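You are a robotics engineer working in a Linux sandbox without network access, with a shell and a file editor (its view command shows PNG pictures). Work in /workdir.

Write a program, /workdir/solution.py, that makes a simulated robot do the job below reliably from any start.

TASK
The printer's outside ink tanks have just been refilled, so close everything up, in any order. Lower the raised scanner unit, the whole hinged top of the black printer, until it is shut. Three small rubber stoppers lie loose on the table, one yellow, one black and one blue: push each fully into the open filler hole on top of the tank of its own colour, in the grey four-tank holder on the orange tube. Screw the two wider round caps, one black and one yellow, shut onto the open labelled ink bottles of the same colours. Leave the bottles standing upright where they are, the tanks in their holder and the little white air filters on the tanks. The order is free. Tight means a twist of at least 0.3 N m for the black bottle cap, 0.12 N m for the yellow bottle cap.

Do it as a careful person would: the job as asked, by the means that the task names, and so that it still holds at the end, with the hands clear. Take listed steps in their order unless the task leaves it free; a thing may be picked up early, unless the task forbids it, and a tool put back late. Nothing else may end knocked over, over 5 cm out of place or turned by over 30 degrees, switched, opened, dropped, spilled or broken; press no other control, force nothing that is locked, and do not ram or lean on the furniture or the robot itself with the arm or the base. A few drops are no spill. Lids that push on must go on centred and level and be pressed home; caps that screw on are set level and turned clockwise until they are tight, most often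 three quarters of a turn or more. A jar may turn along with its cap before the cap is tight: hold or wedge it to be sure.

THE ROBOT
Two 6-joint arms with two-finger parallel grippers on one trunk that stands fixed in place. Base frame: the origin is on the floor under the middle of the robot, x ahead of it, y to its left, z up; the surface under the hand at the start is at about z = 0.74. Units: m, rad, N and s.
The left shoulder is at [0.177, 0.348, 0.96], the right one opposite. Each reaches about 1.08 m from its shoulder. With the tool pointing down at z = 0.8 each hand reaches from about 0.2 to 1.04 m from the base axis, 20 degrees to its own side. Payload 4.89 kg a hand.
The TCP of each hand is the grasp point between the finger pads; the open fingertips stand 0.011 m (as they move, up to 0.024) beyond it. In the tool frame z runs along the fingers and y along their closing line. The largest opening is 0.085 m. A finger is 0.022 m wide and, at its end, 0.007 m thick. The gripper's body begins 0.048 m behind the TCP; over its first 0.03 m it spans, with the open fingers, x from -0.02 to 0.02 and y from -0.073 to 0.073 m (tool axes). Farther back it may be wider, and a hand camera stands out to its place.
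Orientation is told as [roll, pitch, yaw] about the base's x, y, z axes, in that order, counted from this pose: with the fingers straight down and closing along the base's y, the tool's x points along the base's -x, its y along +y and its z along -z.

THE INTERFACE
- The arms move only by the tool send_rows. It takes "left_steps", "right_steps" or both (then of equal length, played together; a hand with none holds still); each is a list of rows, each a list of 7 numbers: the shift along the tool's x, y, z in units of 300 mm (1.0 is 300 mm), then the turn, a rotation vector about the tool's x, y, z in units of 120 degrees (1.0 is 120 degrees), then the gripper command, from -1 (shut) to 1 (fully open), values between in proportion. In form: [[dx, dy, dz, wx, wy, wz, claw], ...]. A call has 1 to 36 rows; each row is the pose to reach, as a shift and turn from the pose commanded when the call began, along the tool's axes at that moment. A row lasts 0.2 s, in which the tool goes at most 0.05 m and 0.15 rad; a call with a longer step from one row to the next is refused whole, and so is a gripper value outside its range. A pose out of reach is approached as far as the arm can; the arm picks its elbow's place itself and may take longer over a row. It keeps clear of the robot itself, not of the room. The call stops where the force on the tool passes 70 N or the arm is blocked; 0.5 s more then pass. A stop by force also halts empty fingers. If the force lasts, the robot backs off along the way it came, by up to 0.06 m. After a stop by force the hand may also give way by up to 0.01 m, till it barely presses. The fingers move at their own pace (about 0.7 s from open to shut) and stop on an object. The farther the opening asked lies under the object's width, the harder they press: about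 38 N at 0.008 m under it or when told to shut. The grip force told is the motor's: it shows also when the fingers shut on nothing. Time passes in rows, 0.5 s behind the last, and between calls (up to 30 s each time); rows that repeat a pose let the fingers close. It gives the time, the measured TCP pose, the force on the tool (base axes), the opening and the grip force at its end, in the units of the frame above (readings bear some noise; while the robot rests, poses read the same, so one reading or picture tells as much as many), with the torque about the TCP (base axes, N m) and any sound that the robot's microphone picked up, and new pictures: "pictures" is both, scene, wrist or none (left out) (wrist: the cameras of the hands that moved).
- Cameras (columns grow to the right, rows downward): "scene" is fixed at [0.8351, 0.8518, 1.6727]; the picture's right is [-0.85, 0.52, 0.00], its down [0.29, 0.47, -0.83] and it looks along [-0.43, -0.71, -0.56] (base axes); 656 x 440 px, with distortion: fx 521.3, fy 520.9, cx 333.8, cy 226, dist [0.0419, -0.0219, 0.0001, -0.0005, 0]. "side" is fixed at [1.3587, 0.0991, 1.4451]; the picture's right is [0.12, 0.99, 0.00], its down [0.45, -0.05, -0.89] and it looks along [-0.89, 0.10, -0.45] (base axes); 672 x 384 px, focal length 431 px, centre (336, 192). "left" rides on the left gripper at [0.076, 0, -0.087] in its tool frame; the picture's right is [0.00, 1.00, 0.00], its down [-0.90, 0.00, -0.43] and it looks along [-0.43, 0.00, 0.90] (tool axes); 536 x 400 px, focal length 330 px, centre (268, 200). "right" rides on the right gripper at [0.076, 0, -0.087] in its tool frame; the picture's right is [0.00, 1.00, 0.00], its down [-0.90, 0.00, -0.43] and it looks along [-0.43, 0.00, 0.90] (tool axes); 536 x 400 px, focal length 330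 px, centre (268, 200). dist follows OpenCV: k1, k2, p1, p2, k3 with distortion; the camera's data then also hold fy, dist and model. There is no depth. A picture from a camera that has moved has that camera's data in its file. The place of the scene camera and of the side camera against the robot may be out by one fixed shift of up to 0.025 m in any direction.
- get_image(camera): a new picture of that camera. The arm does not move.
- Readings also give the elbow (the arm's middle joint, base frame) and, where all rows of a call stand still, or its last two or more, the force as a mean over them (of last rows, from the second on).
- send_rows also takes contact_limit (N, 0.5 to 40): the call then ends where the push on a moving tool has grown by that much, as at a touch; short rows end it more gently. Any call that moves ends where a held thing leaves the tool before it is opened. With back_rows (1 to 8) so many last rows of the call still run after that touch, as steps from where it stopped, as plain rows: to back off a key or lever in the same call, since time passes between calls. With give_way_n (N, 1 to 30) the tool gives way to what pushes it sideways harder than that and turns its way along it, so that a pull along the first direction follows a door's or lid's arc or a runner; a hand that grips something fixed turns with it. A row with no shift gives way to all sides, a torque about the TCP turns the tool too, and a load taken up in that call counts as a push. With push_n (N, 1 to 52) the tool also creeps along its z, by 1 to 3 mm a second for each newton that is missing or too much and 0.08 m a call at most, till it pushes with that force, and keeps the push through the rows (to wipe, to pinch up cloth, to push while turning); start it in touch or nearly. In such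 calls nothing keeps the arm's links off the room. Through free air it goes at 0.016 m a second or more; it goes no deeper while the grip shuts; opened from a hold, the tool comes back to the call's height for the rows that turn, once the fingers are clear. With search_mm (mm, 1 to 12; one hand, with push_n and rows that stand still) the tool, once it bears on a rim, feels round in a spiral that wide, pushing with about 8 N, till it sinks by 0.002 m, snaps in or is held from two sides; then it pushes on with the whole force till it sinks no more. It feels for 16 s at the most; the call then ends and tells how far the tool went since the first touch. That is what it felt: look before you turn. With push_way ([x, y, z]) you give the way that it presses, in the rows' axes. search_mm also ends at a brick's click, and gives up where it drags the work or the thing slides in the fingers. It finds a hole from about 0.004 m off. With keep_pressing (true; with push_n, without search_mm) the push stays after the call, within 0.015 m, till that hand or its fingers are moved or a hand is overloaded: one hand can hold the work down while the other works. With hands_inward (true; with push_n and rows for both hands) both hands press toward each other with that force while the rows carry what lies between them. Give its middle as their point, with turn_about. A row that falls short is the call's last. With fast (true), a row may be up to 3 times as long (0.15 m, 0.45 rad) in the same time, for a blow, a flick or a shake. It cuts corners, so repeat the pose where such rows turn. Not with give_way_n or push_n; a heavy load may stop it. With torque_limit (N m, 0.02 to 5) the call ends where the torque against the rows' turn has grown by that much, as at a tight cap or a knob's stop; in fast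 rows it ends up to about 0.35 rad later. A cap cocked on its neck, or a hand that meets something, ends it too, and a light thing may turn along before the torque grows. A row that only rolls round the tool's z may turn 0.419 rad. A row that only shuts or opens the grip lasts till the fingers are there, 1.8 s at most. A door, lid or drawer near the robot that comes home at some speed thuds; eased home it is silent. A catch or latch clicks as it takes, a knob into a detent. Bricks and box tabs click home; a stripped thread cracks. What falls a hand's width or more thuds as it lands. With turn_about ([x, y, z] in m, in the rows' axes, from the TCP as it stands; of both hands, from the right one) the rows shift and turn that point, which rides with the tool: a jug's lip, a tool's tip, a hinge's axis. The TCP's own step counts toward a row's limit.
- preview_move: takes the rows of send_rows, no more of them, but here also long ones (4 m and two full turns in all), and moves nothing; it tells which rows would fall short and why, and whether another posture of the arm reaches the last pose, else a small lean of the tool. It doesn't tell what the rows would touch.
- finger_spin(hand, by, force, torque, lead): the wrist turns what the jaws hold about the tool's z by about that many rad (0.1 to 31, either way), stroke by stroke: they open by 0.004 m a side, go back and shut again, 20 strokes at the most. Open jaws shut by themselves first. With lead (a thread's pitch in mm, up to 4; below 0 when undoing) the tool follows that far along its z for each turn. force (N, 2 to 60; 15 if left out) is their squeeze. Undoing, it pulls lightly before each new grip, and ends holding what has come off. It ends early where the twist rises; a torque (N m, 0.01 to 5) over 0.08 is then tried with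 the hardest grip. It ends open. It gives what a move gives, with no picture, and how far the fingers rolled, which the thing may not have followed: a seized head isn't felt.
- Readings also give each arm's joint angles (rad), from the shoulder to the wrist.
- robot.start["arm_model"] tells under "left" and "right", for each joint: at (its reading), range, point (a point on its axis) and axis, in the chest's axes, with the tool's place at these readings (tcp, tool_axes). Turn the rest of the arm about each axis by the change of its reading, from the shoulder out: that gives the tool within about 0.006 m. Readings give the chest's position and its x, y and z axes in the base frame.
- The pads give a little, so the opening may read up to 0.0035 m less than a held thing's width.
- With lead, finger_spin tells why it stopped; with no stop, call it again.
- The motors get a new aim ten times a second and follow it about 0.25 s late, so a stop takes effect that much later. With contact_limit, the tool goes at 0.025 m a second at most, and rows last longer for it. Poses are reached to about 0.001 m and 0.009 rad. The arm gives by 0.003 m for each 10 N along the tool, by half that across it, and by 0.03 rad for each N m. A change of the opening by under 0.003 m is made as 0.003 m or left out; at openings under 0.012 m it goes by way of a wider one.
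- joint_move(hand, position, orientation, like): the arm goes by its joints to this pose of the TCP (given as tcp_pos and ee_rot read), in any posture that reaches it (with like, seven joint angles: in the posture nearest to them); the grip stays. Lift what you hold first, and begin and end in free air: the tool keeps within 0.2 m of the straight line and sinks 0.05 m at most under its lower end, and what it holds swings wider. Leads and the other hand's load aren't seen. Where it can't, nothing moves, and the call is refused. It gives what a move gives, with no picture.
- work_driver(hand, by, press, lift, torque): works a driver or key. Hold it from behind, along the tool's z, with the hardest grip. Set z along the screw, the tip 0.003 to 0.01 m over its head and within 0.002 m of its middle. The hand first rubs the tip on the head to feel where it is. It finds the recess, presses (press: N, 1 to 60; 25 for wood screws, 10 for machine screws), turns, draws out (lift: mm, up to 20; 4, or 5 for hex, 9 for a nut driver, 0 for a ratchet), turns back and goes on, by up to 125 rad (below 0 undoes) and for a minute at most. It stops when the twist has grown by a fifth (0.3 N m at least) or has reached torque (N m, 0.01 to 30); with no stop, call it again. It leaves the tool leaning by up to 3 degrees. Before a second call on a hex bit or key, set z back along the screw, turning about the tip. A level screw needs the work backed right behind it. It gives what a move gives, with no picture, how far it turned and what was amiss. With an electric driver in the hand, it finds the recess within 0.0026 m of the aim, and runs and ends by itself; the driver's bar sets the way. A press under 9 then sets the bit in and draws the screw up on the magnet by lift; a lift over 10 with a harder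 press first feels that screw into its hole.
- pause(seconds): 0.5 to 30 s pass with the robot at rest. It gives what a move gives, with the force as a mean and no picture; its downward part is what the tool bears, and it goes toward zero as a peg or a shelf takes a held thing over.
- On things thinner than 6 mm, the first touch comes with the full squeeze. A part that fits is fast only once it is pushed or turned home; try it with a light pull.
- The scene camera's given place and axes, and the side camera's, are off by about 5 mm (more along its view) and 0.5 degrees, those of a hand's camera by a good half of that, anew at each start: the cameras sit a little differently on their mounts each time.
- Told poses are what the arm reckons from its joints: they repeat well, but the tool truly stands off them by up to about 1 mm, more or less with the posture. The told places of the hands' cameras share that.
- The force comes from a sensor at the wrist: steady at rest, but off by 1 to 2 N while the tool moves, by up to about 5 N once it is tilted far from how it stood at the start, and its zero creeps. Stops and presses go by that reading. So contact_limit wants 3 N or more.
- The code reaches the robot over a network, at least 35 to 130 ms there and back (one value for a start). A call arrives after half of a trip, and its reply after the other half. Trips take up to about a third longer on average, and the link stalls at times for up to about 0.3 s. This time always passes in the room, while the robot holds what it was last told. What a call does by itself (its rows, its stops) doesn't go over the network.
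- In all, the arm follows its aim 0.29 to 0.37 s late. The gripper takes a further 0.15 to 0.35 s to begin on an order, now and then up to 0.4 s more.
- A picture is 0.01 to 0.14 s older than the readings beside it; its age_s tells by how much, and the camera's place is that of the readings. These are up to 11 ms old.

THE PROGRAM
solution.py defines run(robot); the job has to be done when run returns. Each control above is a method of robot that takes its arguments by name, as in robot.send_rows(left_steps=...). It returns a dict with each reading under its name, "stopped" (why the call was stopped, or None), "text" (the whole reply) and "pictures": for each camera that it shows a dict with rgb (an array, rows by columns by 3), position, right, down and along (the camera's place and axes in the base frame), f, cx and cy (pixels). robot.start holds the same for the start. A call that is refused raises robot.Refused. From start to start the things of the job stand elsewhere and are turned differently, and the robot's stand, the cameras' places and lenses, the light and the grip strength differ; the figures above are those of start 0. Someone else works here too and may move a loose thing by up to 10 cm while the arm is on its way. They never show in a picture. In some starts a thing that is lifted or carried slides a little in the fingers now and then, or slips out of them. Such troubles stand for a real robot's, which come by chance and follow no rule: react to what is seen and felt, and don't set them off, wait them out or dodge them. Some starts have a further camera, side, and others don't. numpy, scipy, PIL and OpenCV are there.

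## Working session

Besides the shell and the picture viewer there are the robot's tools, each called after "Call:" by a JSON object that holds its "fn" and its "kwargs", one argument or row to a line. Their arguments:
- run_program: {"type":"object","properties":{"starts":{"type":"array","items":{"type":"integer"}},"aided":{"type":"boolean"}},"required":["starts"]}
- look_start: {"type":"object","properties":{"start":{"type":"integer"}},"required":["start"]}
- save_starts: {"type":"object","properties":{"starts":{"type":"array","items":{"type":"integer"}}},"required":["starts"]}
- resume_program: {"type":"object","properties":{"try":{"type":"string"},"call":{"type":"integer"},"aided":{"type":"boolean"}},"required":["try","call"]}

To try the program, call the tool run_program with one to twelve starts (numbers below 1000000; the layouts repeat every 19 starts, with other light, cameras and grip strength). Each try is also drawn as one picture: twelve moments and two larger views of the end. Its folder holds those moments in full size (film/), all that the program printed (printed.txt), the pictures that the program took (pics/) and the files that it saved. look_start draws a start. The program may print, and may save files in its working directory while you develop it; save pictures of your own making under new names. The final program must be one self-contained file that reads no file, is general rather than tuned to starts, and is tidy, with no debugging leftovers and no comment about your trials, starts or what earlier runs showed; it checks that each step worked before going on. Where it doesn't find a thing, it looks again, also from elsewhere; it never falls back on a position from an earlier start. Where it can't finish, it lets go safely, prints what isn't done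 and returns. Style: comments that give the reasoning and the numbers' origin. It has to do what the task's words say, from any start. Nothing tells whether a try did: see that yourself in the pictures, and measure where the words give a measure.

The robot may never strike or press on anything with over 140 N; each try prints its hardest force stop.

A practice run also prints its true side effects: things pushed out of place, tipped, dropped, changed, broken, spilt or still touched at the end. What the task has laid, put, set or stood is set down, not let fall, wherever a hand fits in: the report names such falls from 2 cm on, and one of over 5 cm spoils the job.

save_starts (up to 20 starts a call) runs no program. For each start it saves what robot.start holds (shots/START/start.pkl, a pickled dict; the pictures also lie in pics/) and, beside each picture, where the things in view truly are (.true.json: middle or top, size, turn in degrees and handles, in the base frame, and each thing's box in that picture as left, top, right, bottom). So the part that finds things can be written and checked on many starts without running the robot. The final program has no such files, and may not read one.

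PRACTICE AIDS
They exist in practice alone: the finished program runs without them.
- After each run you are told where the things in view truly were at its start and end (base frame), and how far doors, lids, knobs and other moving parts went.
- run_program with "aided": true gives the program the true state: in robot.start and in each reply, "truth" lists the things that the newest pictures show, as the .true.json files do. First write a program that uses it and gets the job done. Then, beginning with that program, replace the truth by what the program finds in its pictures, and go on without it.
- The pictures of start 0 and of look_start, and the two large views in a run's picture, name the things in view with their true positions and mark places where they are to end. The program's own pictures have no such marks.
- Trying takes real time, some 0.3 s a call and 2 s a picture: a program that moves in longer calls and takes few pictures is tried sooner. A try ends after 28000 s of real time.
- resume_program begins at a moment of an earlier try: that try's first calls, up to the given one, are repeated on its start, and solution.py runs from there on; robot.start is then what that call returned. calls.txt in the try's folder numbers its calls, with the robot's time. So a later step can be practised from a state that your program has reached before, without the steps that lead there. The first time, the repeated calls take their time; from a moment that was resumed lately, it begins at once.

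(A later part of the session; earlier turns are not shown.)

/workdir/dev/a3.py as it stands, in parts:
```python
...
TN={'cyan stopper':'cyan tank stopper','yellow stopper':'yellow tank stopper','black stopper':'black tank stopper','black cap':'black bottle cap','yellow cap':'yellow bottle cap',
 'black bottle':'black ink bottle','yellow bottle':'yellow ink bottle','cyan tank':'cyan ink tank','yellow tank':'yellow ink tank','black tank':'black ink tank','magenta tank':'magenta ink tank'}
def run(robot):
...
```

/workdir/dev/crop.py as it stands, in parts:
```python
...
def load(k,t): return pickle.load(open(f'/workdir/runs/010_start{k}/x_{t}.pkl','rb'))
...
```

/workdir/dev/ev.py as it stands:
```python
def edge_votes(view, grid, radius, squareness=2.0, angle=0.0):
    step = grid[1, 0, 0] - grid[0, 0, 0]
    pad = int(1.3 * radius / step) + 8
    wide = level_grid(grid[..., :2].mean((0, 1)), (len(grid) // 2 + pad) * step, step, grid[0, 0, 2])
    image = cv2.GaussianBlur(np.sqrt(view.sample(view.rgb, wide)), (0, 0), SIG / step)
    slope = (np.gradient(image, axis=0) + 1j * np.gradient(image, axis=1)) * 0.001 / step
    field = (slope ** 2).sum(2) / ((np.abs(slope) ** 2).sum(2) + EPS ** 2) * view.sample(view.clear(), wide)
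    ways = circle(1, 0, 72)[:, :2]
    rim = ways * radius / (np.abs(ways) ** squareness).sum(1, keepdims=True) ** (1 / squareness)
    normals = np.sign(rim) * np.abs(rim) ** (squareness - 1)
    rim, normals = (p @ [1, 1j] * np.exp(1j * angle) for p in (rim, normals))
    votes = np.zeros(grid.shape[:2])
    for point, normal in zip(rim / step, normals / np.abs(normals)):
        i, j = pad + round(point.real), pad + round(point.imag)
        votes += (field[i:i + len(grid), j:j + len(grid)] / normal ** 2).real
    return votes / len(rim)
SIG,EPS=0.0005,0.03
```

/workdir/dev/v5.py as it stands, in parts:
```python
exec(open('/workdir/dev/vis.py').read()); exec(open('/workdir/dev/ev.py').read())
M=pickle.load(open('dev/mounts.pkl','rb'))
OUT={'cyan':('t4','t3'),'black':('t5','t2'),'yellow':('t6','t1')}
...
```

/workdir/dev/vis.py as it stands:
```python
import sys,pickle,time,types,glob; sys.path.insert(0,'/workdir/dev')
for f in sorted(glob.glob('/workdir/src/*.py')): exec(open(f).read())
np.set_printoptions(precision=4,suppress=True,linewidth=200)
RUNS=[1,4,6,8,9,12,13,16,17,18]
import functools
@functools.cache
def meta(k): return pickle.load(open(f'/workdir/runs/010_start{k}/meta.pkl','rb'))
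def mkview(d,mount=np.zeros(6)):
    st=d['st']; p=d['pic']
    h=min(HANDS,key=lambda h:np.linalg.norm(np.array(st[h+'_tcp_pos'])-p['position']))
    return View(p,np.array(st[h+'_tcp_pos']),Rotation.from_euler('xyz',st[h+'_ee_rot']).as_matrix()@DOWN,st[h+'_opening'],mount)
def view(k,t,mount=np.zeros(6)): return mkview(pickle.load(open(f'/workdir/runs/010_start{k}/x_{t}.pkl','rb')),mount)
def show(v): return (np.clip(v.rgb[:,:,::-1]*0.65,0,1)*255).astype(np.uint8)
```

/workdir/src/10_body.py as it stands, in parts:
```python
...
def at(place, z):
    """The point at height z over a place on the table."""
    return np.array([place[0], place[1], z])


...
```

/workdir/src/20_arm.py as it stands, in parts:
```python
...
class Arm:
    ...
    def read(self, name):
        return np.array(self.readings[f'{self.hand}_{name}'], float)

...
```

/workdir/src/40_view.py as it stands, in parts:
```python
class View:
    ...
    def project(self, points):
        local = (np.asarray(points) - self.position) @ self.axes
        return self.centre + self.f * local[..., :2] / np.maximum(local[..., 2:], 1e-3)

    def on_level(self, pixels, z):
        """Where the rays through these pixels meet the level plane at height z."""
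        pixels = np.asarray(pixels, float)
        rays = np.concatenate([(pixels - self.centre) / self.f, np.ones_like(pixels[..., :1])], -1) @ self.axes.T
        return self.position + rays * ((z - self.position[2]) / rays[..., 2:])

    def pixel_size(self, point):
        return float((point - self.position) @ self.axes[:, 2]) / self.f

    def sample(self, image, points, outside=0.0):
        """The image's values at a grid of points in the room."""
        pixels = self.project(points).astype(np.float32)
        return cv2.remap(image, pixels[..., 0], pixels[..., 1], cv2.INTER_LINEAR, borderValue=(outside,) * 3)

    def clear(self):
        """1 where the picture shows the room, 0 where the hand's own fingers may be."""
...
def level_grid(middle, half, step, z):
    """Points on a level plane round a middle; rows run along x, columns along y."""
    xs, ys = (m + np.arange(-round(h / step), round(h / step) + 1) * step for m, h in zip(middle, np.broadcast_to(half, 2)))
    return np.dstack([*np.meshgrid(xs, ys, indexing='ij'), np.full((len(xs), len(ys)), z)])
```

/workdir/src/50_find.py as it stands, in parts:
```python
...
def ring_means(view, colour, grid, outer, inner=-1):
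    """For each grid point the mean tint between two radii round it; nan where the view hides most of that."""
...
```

```bash
cd /workdir; cat > dev/v6.py <<'E'
exec(open('/workdir/dev/vis.py').read()); exec(open('/workdir/dev/ev.py').read())
M=pickle.load(open('dev/mounts.pkl','rb'))
OUT={'cyan':('t4','t3'),'black':('t5','t2'),'yellow':('t6','t1')}
V={(k,t):view(k,t,M[k]) for k in RUNS for t in ['t%d'%i for i in range(8)]}
for v in V.values(): c=v.clear(); v.clear=lambda c=c:c
def maps(v,p,cn):
    S=0.00025
    return np.array([edge_votes(v,level_grid(p,0.009,S,0.820),0.0076,2.6),edge_votes(v,level_grid(p-cn*0.0106,0.009,S,0.828),0.0058),edge_votes(v,level_grid(p,0.009,S,0.810),0.0196,2.6)])
def peak(m):
    i=np.unravel_index(m.argmax(),m.shape); d=np.hypot(*(np.indices(m.shape)-np.array(i)[:,None,None]))
    return (np.array(i)-len(m)//2)*0.25, m[i], m[d>10].max()
for col in OUT:
    cn=np.array(TANK_CORNERS[col])
    A={key:maps(V[key],meta(key[0])['c']+cn*0.0222,cn) for key in V}
    for ts in (OUT[col][:1],OUT[col][1:],('t4','t5','t6'),('t1','t2','t3')):
        for nm,w in (('hole',(1,0,0)),('filt',(0,1,0)),('shld',(0,0,1)),('all',(.4,.3,.3))):
            P=[peak(np.tensordot(w,np.mean([A[k,t] for t in ts],0),1)) for k in RUNS]
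            e=np.array([p[0] for p in P]); print(col,ts,nm,'mean',e.mean(0).round(2),'max',np.abs(e).max(0),'peak min %.2f'%min(p[1] for p in P),'margin min %.2f'%min(p[1]-p[2] for p in P))
E
time python dev/v6.py
```

```text
cyan ('t4',) hole mean [ 0.42 -0.88] max [1.5 2. ] peak min 0.67 margin min 0.05
cyan ('t4',) filt mean [-0.45 -0.05] max [1.25 0.75] peak min 0.56 margin min 0.17
cyan ('t4',) shld mean [-0.68 -0.7 ] max [2.75 7.25] peak min 0.64 margin min 0.00
cyan ('t4',) all mean [-0.18 -0.25] max [1.  1.5] peak min 0.61 margin min 0.25
cyan ('t3',) hole mean [ 0.5  -0.68] max [1.75 2.5 ] peak min 0.77 margin min 0.12
cyan ('t3',) filt mean [-0.05 -0.3 ] max [1.25 1.75] peak min 0.57 margin min 0.18
cyan ('t3',) shld mean [-0.4 -1.5] max [1.25 6.  ] peak min 0.61 margin min 0.00
cyan ('t3',) all mean [ 0.08 -0.45] max [1.25 2.  ] peak min 0.63 margin min 0.21
cyan ('t4', 't5', 't6') hole mean [-0.02  1.08] max [1.   1.75] peak min 0.50 margin min 0.08
cyan ('t4', 't5', 't6') filt mean [-0.18 -0.08] max [1.25 1.  ] peak min 0.53 margin min 0.24
cyan ('t4', 't5', 't6') shld mean [0.3  0.68] max [1.75 1.5 ] peak min 0.60 margin min 0.04
cyan ('t4', 't5', 't6') all mean [-0.12  0.45] max [1.   1.25] peak min 0.54 margin min 0.15
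cyan ('t1', 't2', 't3') hole mean [ 0.1  -0.05] max [2.  1.5] peak min 0.46 margin min 0.04
cyan ('t1', 't2', 't3') filt mean [-0.2  -0.35] max [1.  1.5] peak min 0.62 margin min 0.25
cyan ('t1', 't2', 't3') shld mean [-0.22  0.32] max [1.25 1.5 ] peak min 0.62 margin min 0.03
cyan ('t1', 't2', 't3') all mean [-0.18 -0.12] max [1.25 1.  ] peak min 0.57 margin min 0.20
black ('t5',) hole mean [-0.3  0.8] max [1.25 1.75] peak min 0.68 margin min 0.15
black ('t5',) filt mean [ 0.38 -0.18] max [1.25 0.75] peak min 0.56 margin min 0.18
black ('t5',) shld mean [-0.12  0.78] max [1.  1.5] peak min 0.63 margin min 0.02
black ('t5',) all mean [0.2 0.5] max [1.   1.25] peak min 0.60 margin min 0.13
black ('t2',) hole mean [-0.25  0.6 ] max [0.5 1.5] peak min 0.66 margin min 0.05
black ('t2',) filt mean [ 0.25 -0.2 ] max [1. 1.] peak min 0.58 margin min 0.20
black ('t2',) shld mean [-2.22 -1.75] max [5.75 4.5 ] peak min 0.64 margin min 0.01
black ('t2',) all mean [0.2  0.15] max [0.75 0.75] peak min 0.59 margin min 0.15
black ('t4', 't5', 't6') hole mean [-0.52  0.88] max [1.5  1.25] peak min 0.54 margin min 0.10
black ('t4', 't5', 't6') filt mean [ 0.28 -0.1 ] max [1.   0.75] peak min 0.56 margin min 0.33
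black ('t4', 't5', 't6') shld mean [0.18 0.45] max [1.25 1.25] peak min 0.58 margin min 0.04
black ('t4', 't5', 't6') all mean [0.02 0.55] max [1. 1.] peak min 0.55 margin min 0.17
black ('t1', 't2', 't3') hole mean [-0.12  0.42] max [0.75 1.25] peak min 0.63 margin min 0.23
black ('t1', 't2', 't3') filt mean [ 0.18 -0.3 ] max [0.75 1.25] peak min 0.65 margin min 0.35
black ('t1', 't2', 't3') shld mean [0.22 0.2 ] max [1.25 1.5 ] peak min 0.57 margin min 0.01
black ('t1', 't2', 't3') all mean [0.12 0.08] max [1.   0.75] peak min 0.61 margin min 0.22
yellow ('t6',) hole mean [ 0.18 -0.15] max [1.75 1.  ] peak min 0.70 margin min 0.11
yellow ('t6',) filt mean [0.78 0.8 ] max [2.25 1.5 ] peak min 0.62 margin min 0.19
yellow ('t6',) shld mean [-1.   0.6] max [2.75 1.5 ] peak min 0.57 margin min 0.01
yellow ('t6',) all mean [0.45 0.5 ] max [2. 1.] peak min 0.63 margin min 0.11
yellow ('t1',) hole mean [-0.82  0.82] max [2.25 1.25] peak min 0.81 margin min 0.10
yellow ('t1',) filt mean [0.32 0.78] max [1.5 1. ] peak min 0.56 margin min 0.26
yellow ('t1',) shld mean [-1.9   1.23] max [6.25 6.  ] peak min 0.63 margin min 0.00
yellow ('t1',) all mean [0.18 0.75] max [1. 1.] peak min 0.64 margin min 0.15
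yellow ('t4', 't5', 't6') hole mean [-0.62  0.05] max [2.5 1.5] peak min 0.48 margin min 0.04
yellow ('t4', 't5', 't6') filt mean [0.62 0.95] max [1.5  1.75] peak min 0.58 margin min 0.33
yellow ('t4', 't5', 't6') shld mean [-0.42  1.05] max [2.  1.5] peak min 0.56 margin min 0.06
yellow ('t4', 't5', 't6') all mean [0.2  0.92] max [1.5 1.5] peak min 0.51 margin min 0.15
yellow ('t1', 't2', 't3') hole mean [-0.15  0.08] max [0.75 1.  ] peak min 0.48 margin min 0.02
yellow ('t1', 't2', 't3') filt mean [0.3  0.92] max [1.  1.5] peak min 0.60 margin min 0.30
yellow ('t1', 't2', 't3') shld mean [-0.08  0.72] max [1. 2.] peak min 0.62 margin min 0.04
yellow ('t1', 't2', 't3') all mean [0.12 0.78] max [1.  1.5] peak min 0.56 margin min 0.14
real	0m9.176s
user	0m8.516s
sys	0m0.805s
```

```bash
cd /workdir; cat > dev/m3.py <<'E'
exec(open('/workdir/dev/vis.py').read())
M=pickle.load(open('dev/mounts.pkl','rb')); rows=[]
for k,col,p in ((1,'yellow','by'),(13,'yellow','by'),(6,'black','bk'),(18,'black','bk')):
    b=meta(k)['T'][col+' ink bottle'][:2]; row=[]
    for i in range(5):
        v=view(k,p+str(i),M[k] if p=='by' else np.zeros(6)); g=level_grid(b,0.03,0.0002,0.848)
        im=v.sample(v.rgb,g); im=(np.clip(im[:,:,::-1]*0.8,0,1)**0.7*255).astype(np.uint8).copy()
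        cv2.drawMarker(im,(150,150),(0,255,0),0,6)
        row.append(im)
    rows.append(np.hstack(row))
cv2.imwrite('v/a.png',np.vstack(rows))
E
python dev/m3.py
```

```text
(no output)
```

View /workdir/v/a.png

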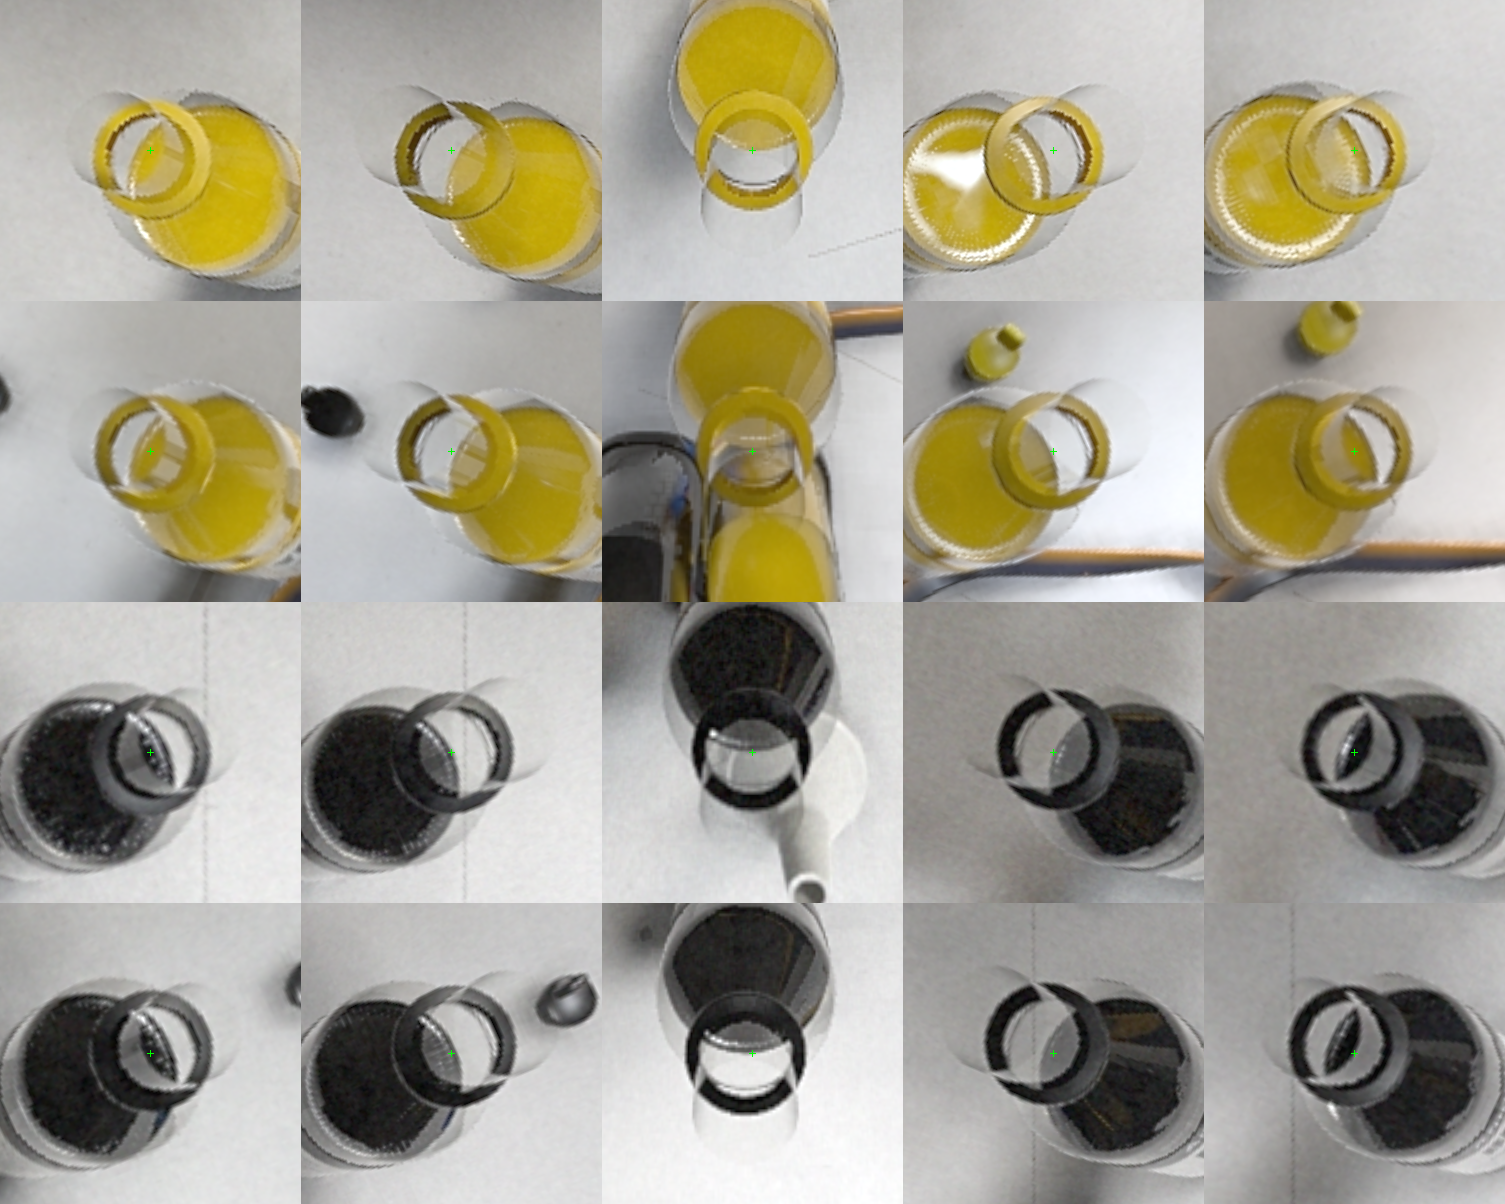

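```bash
cd /workdir; cat > dev/v7.py <<'E'
exec(open('/workdir/dev/vis.py').read()); exec(open('/workdir/dev/ev.py').read())
M=pickle.load(open('dev/mounts.pkl','rb'))
V={(k,t):view(k,t,M[k] if t[1]=='y' else np.zeros(6)) for k in RUNS for t in ['by%d'%i for i in range(5)]+['bk%d'%i for i in range(5)]}
for v in V.values(): c=v.clear(); v.clear=lambda c=c:c
def peak(m,S):
    i=np.unravel_index(m.argmax(),m.shape); d=np.hypot(*(np.indices(m.shape)-np.array(i)[:,None,None]))
    return (np.array(i)-len(m)//2)*S*1000, m[i], m[d>0.003/S].max()
if len(sys.argv)>1:
  for z in np.arange(0.843,0.851,0.001):
    print('%.3f'%z,*['%.2f'%np.mean([np.mean([edge_votes(V[k,'by%d'%i],level_grid(meta(k)['T']['yellow ink bottle'][:2],0.002,0.0005,z),r) for i in (1,2,3)],0).max() for k in RUNS[:4]]) for r in np.arange(0.008,0.0131,0.0005)])
S=0.0004
for col,p in (('yellow','by'),('black','bk')):
    def maps(v,b):
        g=level_grid(b,0.016,S,0.847)
        return np.array([edge_votes(v,g,0.0118),edge_votes(v,g,0.009),np.nan_to_num(ring_means(v,col,level_grid(b,0.032,S,0.847),0.0115,0.009))[40:-40,40:-40]])
    A={(k,i):maps(V[k,p+str(i)],meta(k)['T'][col+' ink bottle'][:2]) for k in RUNS for i in range(5)}
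    for ts in ((2,),(1,),(1,2,3),(0,2,4)):
        for nm,w in (('out',(1,0,0)),('in',(0,1,0)),('tint',(0,0,1)),('edges',(.5,.5,0)),('all',(.35,.35,.3))):
            P=[peak(np.tensordot(w,np.mean([A[k,t] for t in ts],0),1),S) for k in RUNS]
            e=np.array([p[0] for p in P]); print(col,ts,nm,'mean',e.mean(0).round(2),'max',np.abs(e).max(0),'peak min %.2f'%min(p[1] for p in P),'margin min %.2f'%min(p[1]-p[2] for p in P))
E
time python dev/v7.py 1
```

```text
0.843 0.46 0.52 0.54 0.58 0.62 0.64 0.61 0.57 0.52 0.46 0.39
0.844 0.52 0.55 0.56 0.58 0.60 0.62 0.62 0.62 0.61 0.56 0.47
0.845 0.56 0.62 0.58 0.60 0.63 0.64 0.63 0.67 0.73 0.67 0.49
0.846 0.61 0.66 0.60 0.61 0.64 0.64 0.64 0.74 0.78 0.70 0.45
0.847 0.65 0.65 0.62 0.63 0.64 0.65 0.68 0.77 0.74 0.60 0.37
0.848 0.63 0.63 0.64 0.65 0.66 0.67 0.68 0.71 0.62 0.48 0.35
0.849 0.64 0.63 0.69 0.67 0.67 0.65 0.60 0.57 0.47 0.40 0.33
0.850 0.59 0.63 0.68 0.67 0.65 0.61 0.51 0.48 0.42 0.35 0.29
0.851 0.55 0.65 0.72 0.67 0.60 0.54 0.48 0.45 0.39 0.32 0.27
yellow (2,) out mean [-0.04  0.24] max [2.  0.8] peak min 0.73 margin min 0.26
yellow (2,) in mean [2.64 0.08] max [4.  0.8] peak min 0.61 margin min 0.01
yellow (2,) tint mean [-16.    -0.36] max [16.   2.4] peak min 0.59 margin min 0.00
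yellow (2,) edges mean [-0.16  0.32] max [2.  0.8] peak min 0.65 margin min 0.14
yellow (2,) all mean [-0.2   0.32] max [2.  0.8] peak min 0.62 margin min 0.16
yellow (1,) out mean [0.04 0.16] max [1.6 2. ] peak min 0.75 margin min 0.20
yellow (1,) in mean [-0.64 -2.2 ] max [2.  4.8] peak min 0.72 margin min 0.01
yellow (1,) tint mean [ 6.04 15.52] max [ 8. 16.] peak min 0.58 margin min 0.01
yellow (1,) edges mean [0.   0.32] max [1.2 2. ] peak min 0.65 margin min 0.11
yellow (1,) all mean [-0.04  0.28] max [1.2 1.6] peak min 0.57 margin min 0.10
yellow (1, 2, 3) out mean [-0.04  0.16] max [1.2 1.2] peak min 0.68 margin min 0.28
yellow (1, 2, 3) in mean [0.44 0.  ] max [2.8 2.8] peak min 0.58 margin min 0.00
yellow (1, 2, 3) tint mean [0.   0.16] max [1.2 0.8] peak min 0.37 margin min 0.07
yellow (1, 2, 3) edges mean [-0.08  0.24] max [1.2 1.2] peak min 0.65 margin min 0.22
yellow (1, 2, 3) all mean [-0.08  0.24] max [1.2 1.2] peak min 0.60 margin min 0.18
yellow (0, 2, 4) out mean [-0.08  0.28] max [1.6 0.8] peak min 0.71 margin min 0.32
yellow (0, 2, 4) in mean [-0.36  0.36] max [4.  0.8] peak min 0.61 margin min 0.00
yellow (0, 2, 4) tint mean [-0.16  0.24] max [1.2 0.8] peak min 0.45 margin min 0.10
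yellow (0, 2, 4) edges mean [0.   0.36] max [1.2 1.2] peak min 0.63 margin min 0.19
yellow (0, 2, 4) all mean [0.   0.32] max [1.2 1.2] peak min 0.60 margin min 0.17
black (2,) out mean [0.4  0.44] max [4.  5.2] peak min 0.68 margin min 0.01
black (2,) in mean [2.6  0.48] max [7.2 5.6] peak min 0.67 margin min 0.00
black (2,) tint mean [-11.48  -0.88] max [16.  4.] peak min 0.80 margin min 0.00
black (2,) edges mean [0.2 0.4] max [3.6 5.6] peak min 0.61 margin min 0.07
black (2,) all mean [0.   0.44] max [3.6 5.6] peak min 0.67 margin min 0.13
black (1,) out mean [-1.12  0.12] max [4.4 4. ] peak min 0.62 margin min 0.14
black (1,) in mean [-1.72  2.08] max [5.6 6.4] peak min 0.65 margin min 0.06
black (1,) tint mean [  5.88 -15.32] max [ 8.4 16. ] peak min 0.83 margin min 0.01
black (1,) edges mean [-1.04  0.12] max [4.4 3.6] peak min 0.61 margin min 0.07
black (1,) all mean [-1.04  0.08] max [4.4 3.6] peak min 0.60 margin min 0.11
black (1, 2, 3) out mean [ 0.08 -1.32] max [6.4 3.2] peak min 0.19 margin min 0.01
black (1, 2, 3) in mean [0.64 0.2 ] max [2.4 6. ] peak min 0.20 margin min 0.01
black (1, 2, 3) tint mean [ 0.36 -0.84] max [6.4 4. ] peak min 0.44 margin min 0.00
black (1, 2, 3) edges mean [0.2  0.28] max [2.  5.6] peak min 0.17 margin min 0.00
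black (1, 2, 3) all mean [0.   0.24] max [2.  5.6] peak min 0.25 margin min 0.00
black (0, 2, 4) out mean [ 0.24 -0.44] max [7.6 4. ] peak min 0.20 margin min 0.01
black (0, 2, 4) in mean [ 0.84 -0.88] max [5.6 4. ] peak min 0.22 margin min 0.01
black (0, 2, 4) tint mean [0.12 0.28] max [3.6 5.6] peak min 0.48 margin min 0.01
black (0, 2, 4) edges mean [ 0.64 -1.12] max [7.2 4. ] peak min 0.19 margin min 0.00
black (0, 2, 4) all mean [ 0.56 -1.04] max [7.2 4. ] peak min 0.26 margin min 0.02
real	0m8.228s
user	0m7.570s
sys	0m0.735s
```

```bash
cd /workdir; cat > dev/m4.py <<'E'
exec(open('/workdir/dev/vis.py').read())
rows=[]
for k in RUNS:
    c=meta(k)['c']; row=[]
    for t in ('f3','f1','f2'):
        d=pickle.load(open(f'/workdir/runs/010_start{k}/x_{t}.pkl','rb')); v=mkview(d)
        u=v.project(at(c+(0.284,0.27),1.086)); S=4; A=np.array([[S,0,260-S*u[0]],[0,S,60-S*u[1]]])
        row.append(cv2.warpAffine(d['pic']['rgb'][:,:,::-1],A,(520,120),flags=cv2.INTER_NEAREST))
    rows.append(np.hstack(row))
cv2.imwrite('v/a.png',np.vstack(rows))
E
python dev/m4.py
```

```text
(no output)
```

View /workdir/v/a.png

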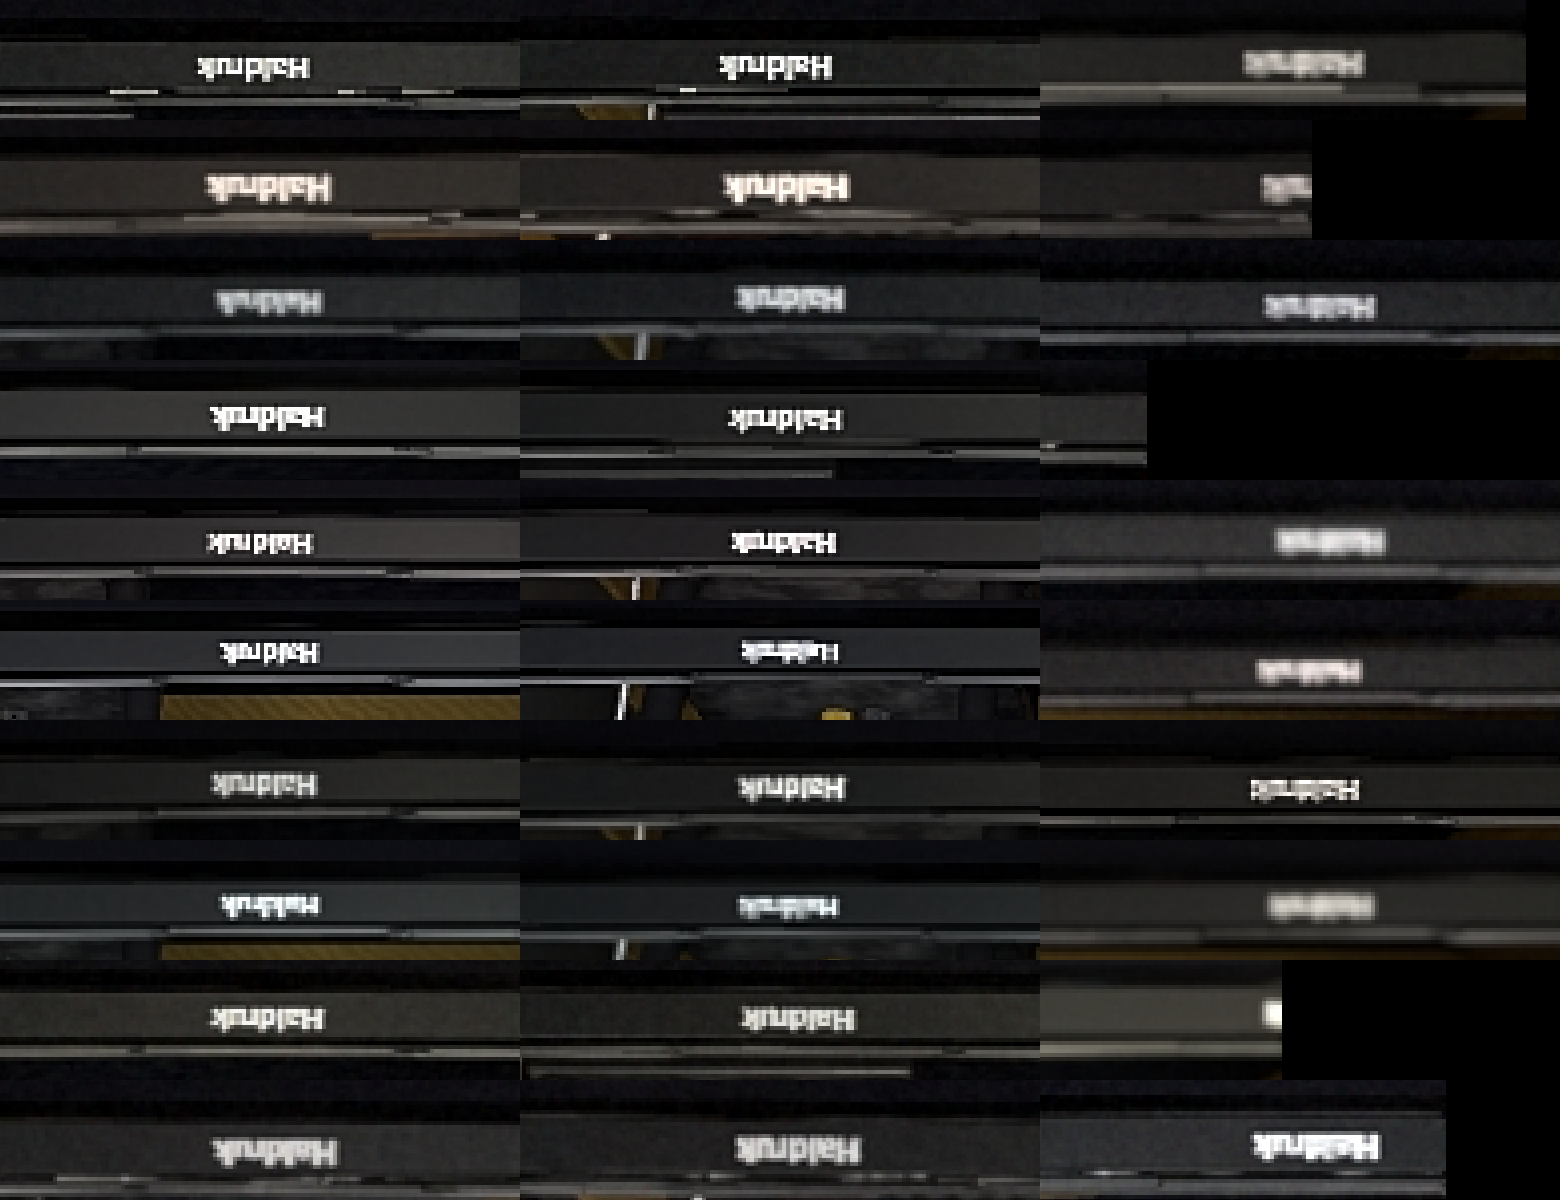

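```bash
cd /workdir; cat > dev/lg.py <<'E'
def white_words(view):
    """Pixel middles and widths of the small white patches that lie level on a dark ground."""
    light = cv2.morphologyEx(view.rgb.min(2), cv2.MORPH_CLOSE, np.ones((1, 5)))   # joins the letters
    light = cv2.morphologyEx(light, cv2.MORPH_OPEN, np.ones((3, 9)))              # drops glints on edges
    ground = cv2.morphologyEx(light, cv2.MORPH_OPEN, np.ones((13, 13)))
    mask = light > 1.6 * ground + 0.2 * np.percentile(light, 99)
    _, _, boxes, middles = cv2.connectedComponentsWithStats(mask.astype(np.uint8))
    return [(middle, width) for (_, _, width, height, _), middle in zip(boxes[1:], middles[1:]) if 2.5 * height < width < 60]


def name_plate(views, top):
    """Where two views agree on the maker's name, which is written on the scanner unit's front; or None."""
    found = []
    for a, b in itertools.combinations(views, 2):
        for (pixel_a, width_a), (pixel_b, width_b) in itertools.product(white_words(a), white_words(b)):
            rays = [view.on_level(pixel, 0.0) - view.position for view, pixel in ((a, pixel_a), (b, pixel_b))]
            reach = np.linalg.lstsq(np.c_[rays[0], -rays[1]], b.position - a.position, rcond=None)[0]
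            on_a, on_b = a.position + reach[0] * rays[0], b.position + reach[1] * rays[1]
            widths = np.array([width_a * a.pixel_size(on_a), width_b * b.pixel_size(on_b)])
            if np.linalg.norm(on_a - on_b) < 0.006 and np.abs(widths - NAME_WIDTH).max() < 0.007 and top + 0.14 < on_a[2] < top + 0.45:
                found.append((on_a + on_b) / 2)
    return found
NAME_WIDTH=0.052
E
cat > dev/v8.py <<'E'
exec(open('/workdir/dev/vis.py').read()); import itertools; exec(open('/workdir/dev/lg.py').read())
M=pickle.load(open('dev/mounts.pkl','rb'))
for k in RUNS:
    c=meta(k)['c']
    for m in (np.zeros(6),M[k]):
        V=[view(k,t,m) for t in ('f3','f1')]
        print(k,[len(white_words(v)) for v in V],[((p-at(c+(0.284,0.27),1.086))*1000).round().tolist() for p in name_plate(V,0.74)],end=' | ')
    print()
E
python dev/v8.py; cat dev/e7.py | tail -30; grep -l "0.29" dev/e*.py
```

```text
1 [10, 8] [] | 1 [10, 8] [] | 
4 [13, 12] [[-1.0, 4.0, 3.0]] | 4 [13, 12] [[1.0, 6.0, 1.0]] | 
6 [5, 5] [[-2.0, 6.0, 0.0]] | 6 [5, 5] [[-1.0, 6.0, 3.0]] | 
8 [8, 12] [] | 8 [8, 12] [] | 
9 [6, 10] [[3.0, 2.0, -0.0]] | 9 [6, 10] [[-0.0, 6.0, 2.0]] | 
12 [10, 9] [] | 12 [10, 9] [] | 
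13 [10, 8] [[8.0, 4.0, -2.0]] | 13 [10, 8] [[1.0, 4.0, 0.0]] | 
16 [6, 7] [[-2.0, 6.0, 3.0]] | 16 [6, 7] [[-2.0, 4.0, 3.0]] | 
17 [12, 9] [[8.0, 7.0, -6.0]] | 17 [12, 9] [[3.0, 4.0, -1.0]] | 
18 [8, 10] [] | 18 [8, 10] [] | 
    pickle.dump(dict(c=c,T=T,start={k:v for k,v in robot.start.items() if k!='pictures'}),open('meta.pkl','wb'))
    F=Ry(-0.6)@R0
    d.move('right',[0.33,-0.42,1.24],R0); d.pic('right','s0')
    d.move('left',[0.33,0.38,1.24],R0); d.pic('left','s1')
    d.move('left',[0.47,0.38,1.33],F); d.pic('left','f1')
    d.move('right',[0.47,-0.40,1.33],F); d.pic('right','f0')
    d.move('right',[0.47,-0.15,1.33],F); d.pic('right','f2')
    d.move('right',[0.33,-0.15,1.24],R0); d.pic('right','s2')
    d.move('right',[0.30,-0.50,1.24],R0)
    d.move('left',[0.47,0.12,1.33],F); d.pic('left','f3')
    d.move('left',[0.33,0.12,1.24],R0); d.pic('left','s3')
    h='left'
    d.move(h,[0.4,0.1,1.0],R0)
    for i,(z,a) in enumerate(((0.95,-2.3),(0.95,-0.785),(0.95,0.785),(0.95,1.9),(0.89,1.9),(0.89,0.785),(0.89,-0.785),(0.89,-2.3))):
        d.move(h,[*c,z],Rz(a)@R0,astep=0.14); d.pic(h,'t%d'%i)
    for n,o in (('sc',(-0.2,-0.02)),('sk',(-0.14,-0.08)),('sy',(-0.16,0.05)),('cy',(-0.22,0.18))):
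        d.move(h,[*(c+o),0.93],R0); d.pic(h,n+'0')
    d.move(h,[*(c+o),0.93],Rz(-2.0)@R0); d.pic(h,n+'1')
    b=T['yellow ink bottle'][:2]
    for i,(z,a) in enumerate(((0.93,-2.0),(0.89,-2.0),(0.89,0),(0.89,2.0),(0.93,2.0))):
        d.move(h,[*b,z],Rz(a)@R0); d.pic(h,'by%d'%i)
    d.move(h,[0.35,0.4,1.2],R0)
    h='right'
    d.move(h,[*(c+(-0.2,-0.2)),1.0],R0)
    for i,(z,a) in enumerate(((0.93,0),(0.93,2.0))):
        d.move(h,[*(c+(-0.2,-0.2)),z],Rz(a)@R0); d.pic(h,'ck%d'%i)
    b=T['black ink bottle'][:2]
    for i,(z,a) in enumerate(((0.93,2.0),(0.89,2.0),(0.89,0),(0.89,-2.0),(0.93,-2.0))):
        d.move(h,[*b,z],Rz(a)@R0); d.pic(h,'bk%d'%i)
        if d.st['stopped']: d.show(h)
dev/e5.py
```

```bash
cd /workdir; cat dev/e5.py | sed -n '/def run/,$p'; grep -n -i -A30 "arc\|scanner" runs/007_start0/printed.txt | head -60; cat > dev/v8.py <<'E'
exec(open('/workdir/dev/vis.py').read()); import itertools; exec(open('/workdir/dev/lg.py').read())
M=pickle.load(open('dev/mounts.pkl','rb'))
for k in RUNS:
    c=meta(k)['c']; P=at(c+(0.284,0.275),1.087)
    for t in ('f3','f1'):
        v=view(k,t,M[k]); u=v.project(P); w=min(white_words(v),key=lambda w:np.linalg.norm(w[0]-u)); print(k,t,(w[0]-u).round(1),round(w[1]*v.pixel_size(P)*1000),end=' | ')
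    print()
E
python dev/v8.py
```

```text
def run(robot):
    d=Dev(robot); h='left'
    d.move('right',[0.30,-0.45,1.2],R0)
    d.move(h,[0.45,0.3,1.3],R0); d.pic(h,'p0')
    d.move(h,[0.6,0.24,1.33],Ry(-0.2)@R0); d.show(h,'v',1); d.pic(h,'p1')
    d.move(h,[0.72,0.24,1.28],Ry(-0.2)@R0); d.show(h,'v',1); d.pic(h,'p2')
    R=Ry(-0.6)@R0; tip=R[:,2]*0.024
    d.move(h,[0.74,0.24,1.22],R,claw=-1); d.pic(h,'p3')
    def arc(a,n=0.06,r=0.29): return np.array([1.075-r*np.cos(a)+n*np.sin(a),0.24,0.886+r*np.sin(a)+n*np.cos(a)])
    d.move(h,arc(np.radians(38))-tip,R); d.show(h,'pre',1); d.pic(h,'p4')
    d.move(h,arc(np.radians(28))-tip,R,step=0.004,contact_limit=3); d.show(h,'touch'); d.true('scanner')
    for a in range(30,-4,-2):
        d.move(h,arc(np.radians(a))-tip,R,step=0.005,hold=1); d.show(h,'a%d'%a); d.say(); d.pic('side','a%d'%a); d.true('scanner')
        if d.st[h+'_wrist_force'][2]>25: break
    d.move(h,arc(0)-tip+[0,0,0.06],R); d.pic(h,'p5'); d.true('scanner')
    d.move(h,[0.6,0.24,1.2],R0,claw=1); d.pic(h,'p6')
    d.move(h,[0.45,0.3,1.25],R0)
    k=Kin(robot.start,h); Rh=holdR(-1.3,0.52); p=np.array([0.42,0.1,1.1])
    q=k.ik(p,Rh,[0.6,0.2,1.6,0.0,-1.0,2.6]); print(q)
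    like=[float(x) for x in [q[0],q[1],0,*q[2:]]]
    try:
        o=d.upd(robot.joint_move(hand=h,position=[float(x) for x in p],orientation=[float(x) for x in R2rpy(Rh)],like=like)); d.show(h,'jm',1); d.say(); d.sync(h)
    except robot.Refused as e: print('refused',e)
    d.pic('scene','f1'); d.pic('side','f2'); d.pic(h,'f3')
1 f3 [0.1 0.3] 44 | 1 f1 [0.7 0.1] 43 | 
4 f3 [0.2 0. ] 46 | 4 f1 [0.6 0.7] 47 | 
6 f3 [0.7 0.7] 47 | 6 f1 [0.1 0.3] 47 | 
8 f3 [-15.6  -0.6] 77 | 8 f1 [-0.2  0.4] 43 | 
9 f3 [0.5 0.2] 46 | 9 f1 [0.4 0.5] 45 | 
12 f3 [ -4.1 -64.8] 24 | 12 f1 [0.4 1. ] 45 | 
13 f3 [-0.6 -0.2] 46 | 13 f1 [-0.3 -0. ] 46 | 
16 f3 [-0.2  0.4] 47 | 16 f1 [-0.8  1.1] 47 | 
17 f3 [-1.3  0.1] 47 | 17 f1 [-0.2 -0.5] 47 | 
18 f3 [-0.6 -0.2] 44 | 18 f1 [-0.4 -0.6] 46 | 
```

```bash
cd /workdir; python - <<'E'
s=open('dev/lg.py').read()
s=s.replace("""    mask = light > 1.6 * ground + 0.2 * np.percentile(light, 99)
""","""    peak = cv2.dilate(light, np.ones((9, 21)))
    mask = (light > (ground + peak) / 2) & (peak > 2 * ground + 0.2 * np.percentile(light, 99))
""").replace('NAME_WIDTH=0.052','NAME_WIDTH=0.045')
open('dev/lg.py','w').write(s)
E
cat >> dev/v8.py <<'E'
for k in RUNS:
    c=meta(k)['c']
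    for m in (np.zeros(6),M[k]):
        V=[view(k,t,m) for t in ('f3','f1')]
        print(k,[len(white_words(v)) for v in V],[((p-at(c+(0.284,0.275),1.087))*1000).round().tolist() for p in name_plate(V,0.74)],end=' | ')
    print()
E
python dev/v8.py; grep -l "a30" runs/*/printed.txt
```

```text
1 f3 [-0.1  0.3] 44 | 1 f1 [-0.7 -0.4] 43 | 
4 f3 [ 0.2 -0.3] 44 | 4 f1 [0.6 0.2] 44 | 
6 f3 [-0.1  0.8] 45 | 6 f1 [0.1 0.1] 47 | 
8 f3 [-0.1 -0.2] 42 | 8 f1 [-0.2  0.4] 43 | 
9 f3 [0.  0.2] 44 | 9 f1 [0.9 0.5] 44 | 
12 f3 [0.5 1.1] 43 | 12 f1 [0.9 1.1] 43 | 
13 f3 [-0.3 -0.2] 46 | 13 f1 [0.1 0.2] 46 | 
16 f3 [-0.3  0.4] 45 | 16 f1 [-0.3  1.1] 47 | 
17 f3 [-1.   0.1] 44 | 17 f1 [0. 0.] 44 | 
18 f3 [0.3 0.2] 44 | 18 f1 [ 0.1 -0.4] 44 | 
1 [8, 13] [[1.0, -6.0, 1.0]] | 1 [8, 13] [[-2.0, -0.0, 1.0]] | 
4 [10, 12] [[-1.0, -1.0, 2.0]] | 4 [10, 12] [[1.0, 1.0, -1.0]] | 
6 [8, 8] [[1.0, 0.0, -2.0]] | 6 [8, 8] [[1.0, -0.0, 0.0]] | 
8 [9, 11] [[-4.0, -2.0, -0.0]] | 8 [9, 11] [[-0.0, -0.0, 0.0]] | 
9 [8, 15] [[6.0, -3.0, -3.0]] | 9 [8, 15] [[3.0, 0.0, -1.0]] | 
12 [10, 12] [[0.0, 1.0, -6.0]] | 12 [10, 12] [[3.0, 1.0, 1.0]] | 
13 [13, 12] [[9.0, -1.0, -3.0]] | 13 [13, 12] [[1.0, -0.0, -1.0]] | 
16 [7, 8] [[1.0, 1.0, 1.0]] | 16 [7, 8] [[1.0, -1.0, 1.0]] | 
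17 [13, 10] [[8.0, 2.0, -6.0]] | 17 [13, 10] [[3.0, -1.0, -2.0]] | 
18 [9, 9] [[2.0, 2.0, 2.0]] | 18 [9, 9] [[-0.0, 0.0, 0.0]] | 
runs/006_start0/printed.txt
```

```bash
cd /workdir; grep -v "^text\|^$" runs/006_start0/printed.txt | cut -c1-200 | head -70; cat > dev/m5.py <<'E'
exec(open('/workdir/dev/vis.py').read())
ims=[cv2.imread(f) for f in sorted(glob.glob('runs/006_start0/pics/*left.png'))]
ims=ims[-6:]; cv2.imwrite('v/a.png',np.vstack([np.hstack(ims[:3]),np.hstack(ims[3:6])]))
E
python dev/m5.py
```

```text
v l t 6.3 p [0.5993, 0.2396, 1.3307] r [0.0, -0.196, 0.002] F [0.2, 0.7, 0.4] T [-0.12, 0.02, -0.01] op 0.0853 0.0 [0.093, 0.127, 0.0, 1.002, 1.326, 1.59, 0.093] 
v l t 7.6 p [0.7198, 0.2397, 1.2813] r [-0.001, -0.197, 0.002] F [0.3, 0.1, 0.1] T [-0.04, 0.02, -0.01] op 0.0853 0.0 [0.075, 0.393, 0.0, 0.796, 1.384, 1.585, 0.073] 
pre l t 11.1 p [0.8701, 0.239, 1.1325] r [0.003, -0.597, -0.003] F [0.8, 2.3, 0.2] T [-0.29, 0.02, -0.17] op 0.0 30.6 [0.07, 0.527, 0.0, 1.173, 2.295, 1.611, 0.056] 
touch l t 14.4 p [0.8334, 0.2394, 1.0956] r [0.004, -0.6, -0.002] F [2.5, 2.2, 0.7] T [-0.24, 0.03, -0.13] op 0.0 28.3  
     T scanner unit [0.947, 0.239, 0.979] None None None 27.7
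a30 l t 15.9 p [0.8402, 0.2403, 1.103] r [0.004, -0.599, -0.002] F [1.0, 2.0, -0.7] T [-0.27, -0.03, -0.16] op 0.0 30.4  
     T scanner unit [0.947, 0.239, 0.979] None None None 27.6
a28 l t 17.4 p [0.8334, 0.2394, 1.096] r [0.004, -0.599, -0.002] F [1.7, 2.4, 0.0] T [-0.29, 0.13, -0.19] op 0.0 30.2  
     T scanner unit [0.947, 0.239, 0.979] None None None 27.6
a26 l t 18.9 p [0.8275, 0.2397, 1.0876] r [0.004, -0.599, -0.002] F [2.2, 2.3, 1.2] T [-0.2, 0.13, -0.13] op 0.0 27.8  
     T scanner unit [0.944, 0.239, 0.975] None None None 25.7
a24 l t 20.6 p [0.821, 0.2396, 1.0791] r [0.002, -0.599, -0.002] F [1.9, 1.6, 1.6] T [-0.25, 0.11, -0.14] op 0.0 28.0  
     T scanner unit [0.941, 0.239, 0.97] None None None 23.7
a22 l t 22.1 p [0.8147, 0.2397, 1.071] r [0.003, -0.6, -0.002] F [2.4, 2.4, 1.0] T [-0.23, 0.06, -0.12] op 0.0 27.5  
     T scanner unit [0.938, 0.239, 0.966] None None None 21.8
a20 l t 23.6 p [0.8096, 0.2398, 1.0623] r [0.002, -0.6, -0.002] F [2.1, 1.4, 1.3] T [-0.26, 0.06, -0.12] op 0.0 28.0  
     T scanner unit [0.936, 0.239, 0.961] None None None 19.9
a18 l t 25.2 p [0.8046, 0.2397, 1.0535] r [0.003, -0.6, -0.002] F [1.9, 2.4, 1.8] T [-0.19, 0.08, -0.11] op 0.0 28.5  
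     T scanner unit [0.933, 0.239, 0.956] None None None 17.9
a16 l t 26.7 p [0.7996, 0.2399, 1.0445] r [0.002, -0.599, -0.002] F [1.6, 1.1, 1.6] T [-0.23, 0.1, -0.1] op 0.0 27.7  
     T scanner unit [0.931, 0.239, 0.952] None None None 16.0
a14 l t 28.2 p [0.7943, 0.2402, 1.0346] r [0.002, -0.599, -0.002] F [1.7, 1.5, 0.7] T [-0.25, 0.1, -0.12] op 0.0 28.2  
     T scanner unit [0.929, 0.239, 0.946] None None None 13.9
a12 l t 29.7 p [0.7898, 0.2401, 1.0256] r [0.004, -0.599, -0.002] F [2.0, 2.3, 1.0] T [-0.26, 0.1, -0.14] op 0.0 28.2  
     T scanner unit [0.927, 0.239, 0.941] None None None 12.0
a10 l t 31.2 p [0.7862, 0.2398, 1.0161] r [0.004, -0.599, -0.002] F [1.0, 1.7, 1.1] T [-0.23, 0.05, -0.12] op 0.0 28.2  
     T scanner unit [0.925, 0.239, 0.937] None None None 10.1
a8 l t 32.7 p [0.7823, 0.2393, 1.0059] r [0.004, -0.599, -0.002] F [1.6, 1.9, 0.6] T [-0.25, 0.15, -0.11] op 0.0 30.6  
     T scanner unit [0.923, 0.239, 0.931] None None None 8.0
a6 l t 34.3 p [0.7793, 0.2403, 0.9961] r [0.004, -0.599, -0.002] F [1.2, 1.9, 0.0] T [-0.24, 0.05, -0.12] op 0.0 30.9  
   >> heard: thud
     T scanner unit [0.919, 0.239, 0.91] None None None 0.3
a4 l t 35.8 p [0.7766, 0.24, 0.9866] r [0.004, -0.599, -0.002] F [1.2, 2.0, 0.0] T [-0.25, 0.07, -0.13] op 0.0 30.9  
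     T scanner unit [0.919, 0.239, 0.91] None None None 0.3
a2 l t 37.3 p [0.7739, 0.2403, 0.976] r [0.004, -0.599, -0.002] F [1.2, 2.0, 0.5] T [-0.28, 0.08, -0.13] op 0.0 30.1  
     T scanner unit [0.919, 0.239, 0.91] None None None 0.3
a0 l t 38.8 p [0.7714, 0.2404, 0.9666] r [0.004, -0.599, -0.002] F [1.1, 1.7, 0.4] T [-0.21, 0.05, -0.11] op 0.0 27.6  
     T scanner unit [0.919, 0.239, 0.91] None None None 0.4
a-2 l t 40.4 p [0.7705, 0.2399, 0.9645] r [0.003, -0.616, -0.002] F [5.4, 2.7, 16.4] T [-0.2, -0.05, -0.11] op 0.0 27.5  
     T scanner unit [0.918, 0.239, 0.909] None None None -0.0
     T scanner unit [0.919, 0.239, 0.91] None None None 0.2
[-0.0546  0.0482  1.8583 -0.8764 -0.5594  1.9873]
jm l t 48.3 p [0.4199, 0.0999, 1.0993] r [-0.005, -1.052, -1.293] F [1.9, 2.5, 1.4] T [-0.09, 0.17, -0.33] op 0.0853 0.0 [-0.054, 0.047, 0.0, 1.861, -0.873, -0.559, 1.991] 
```

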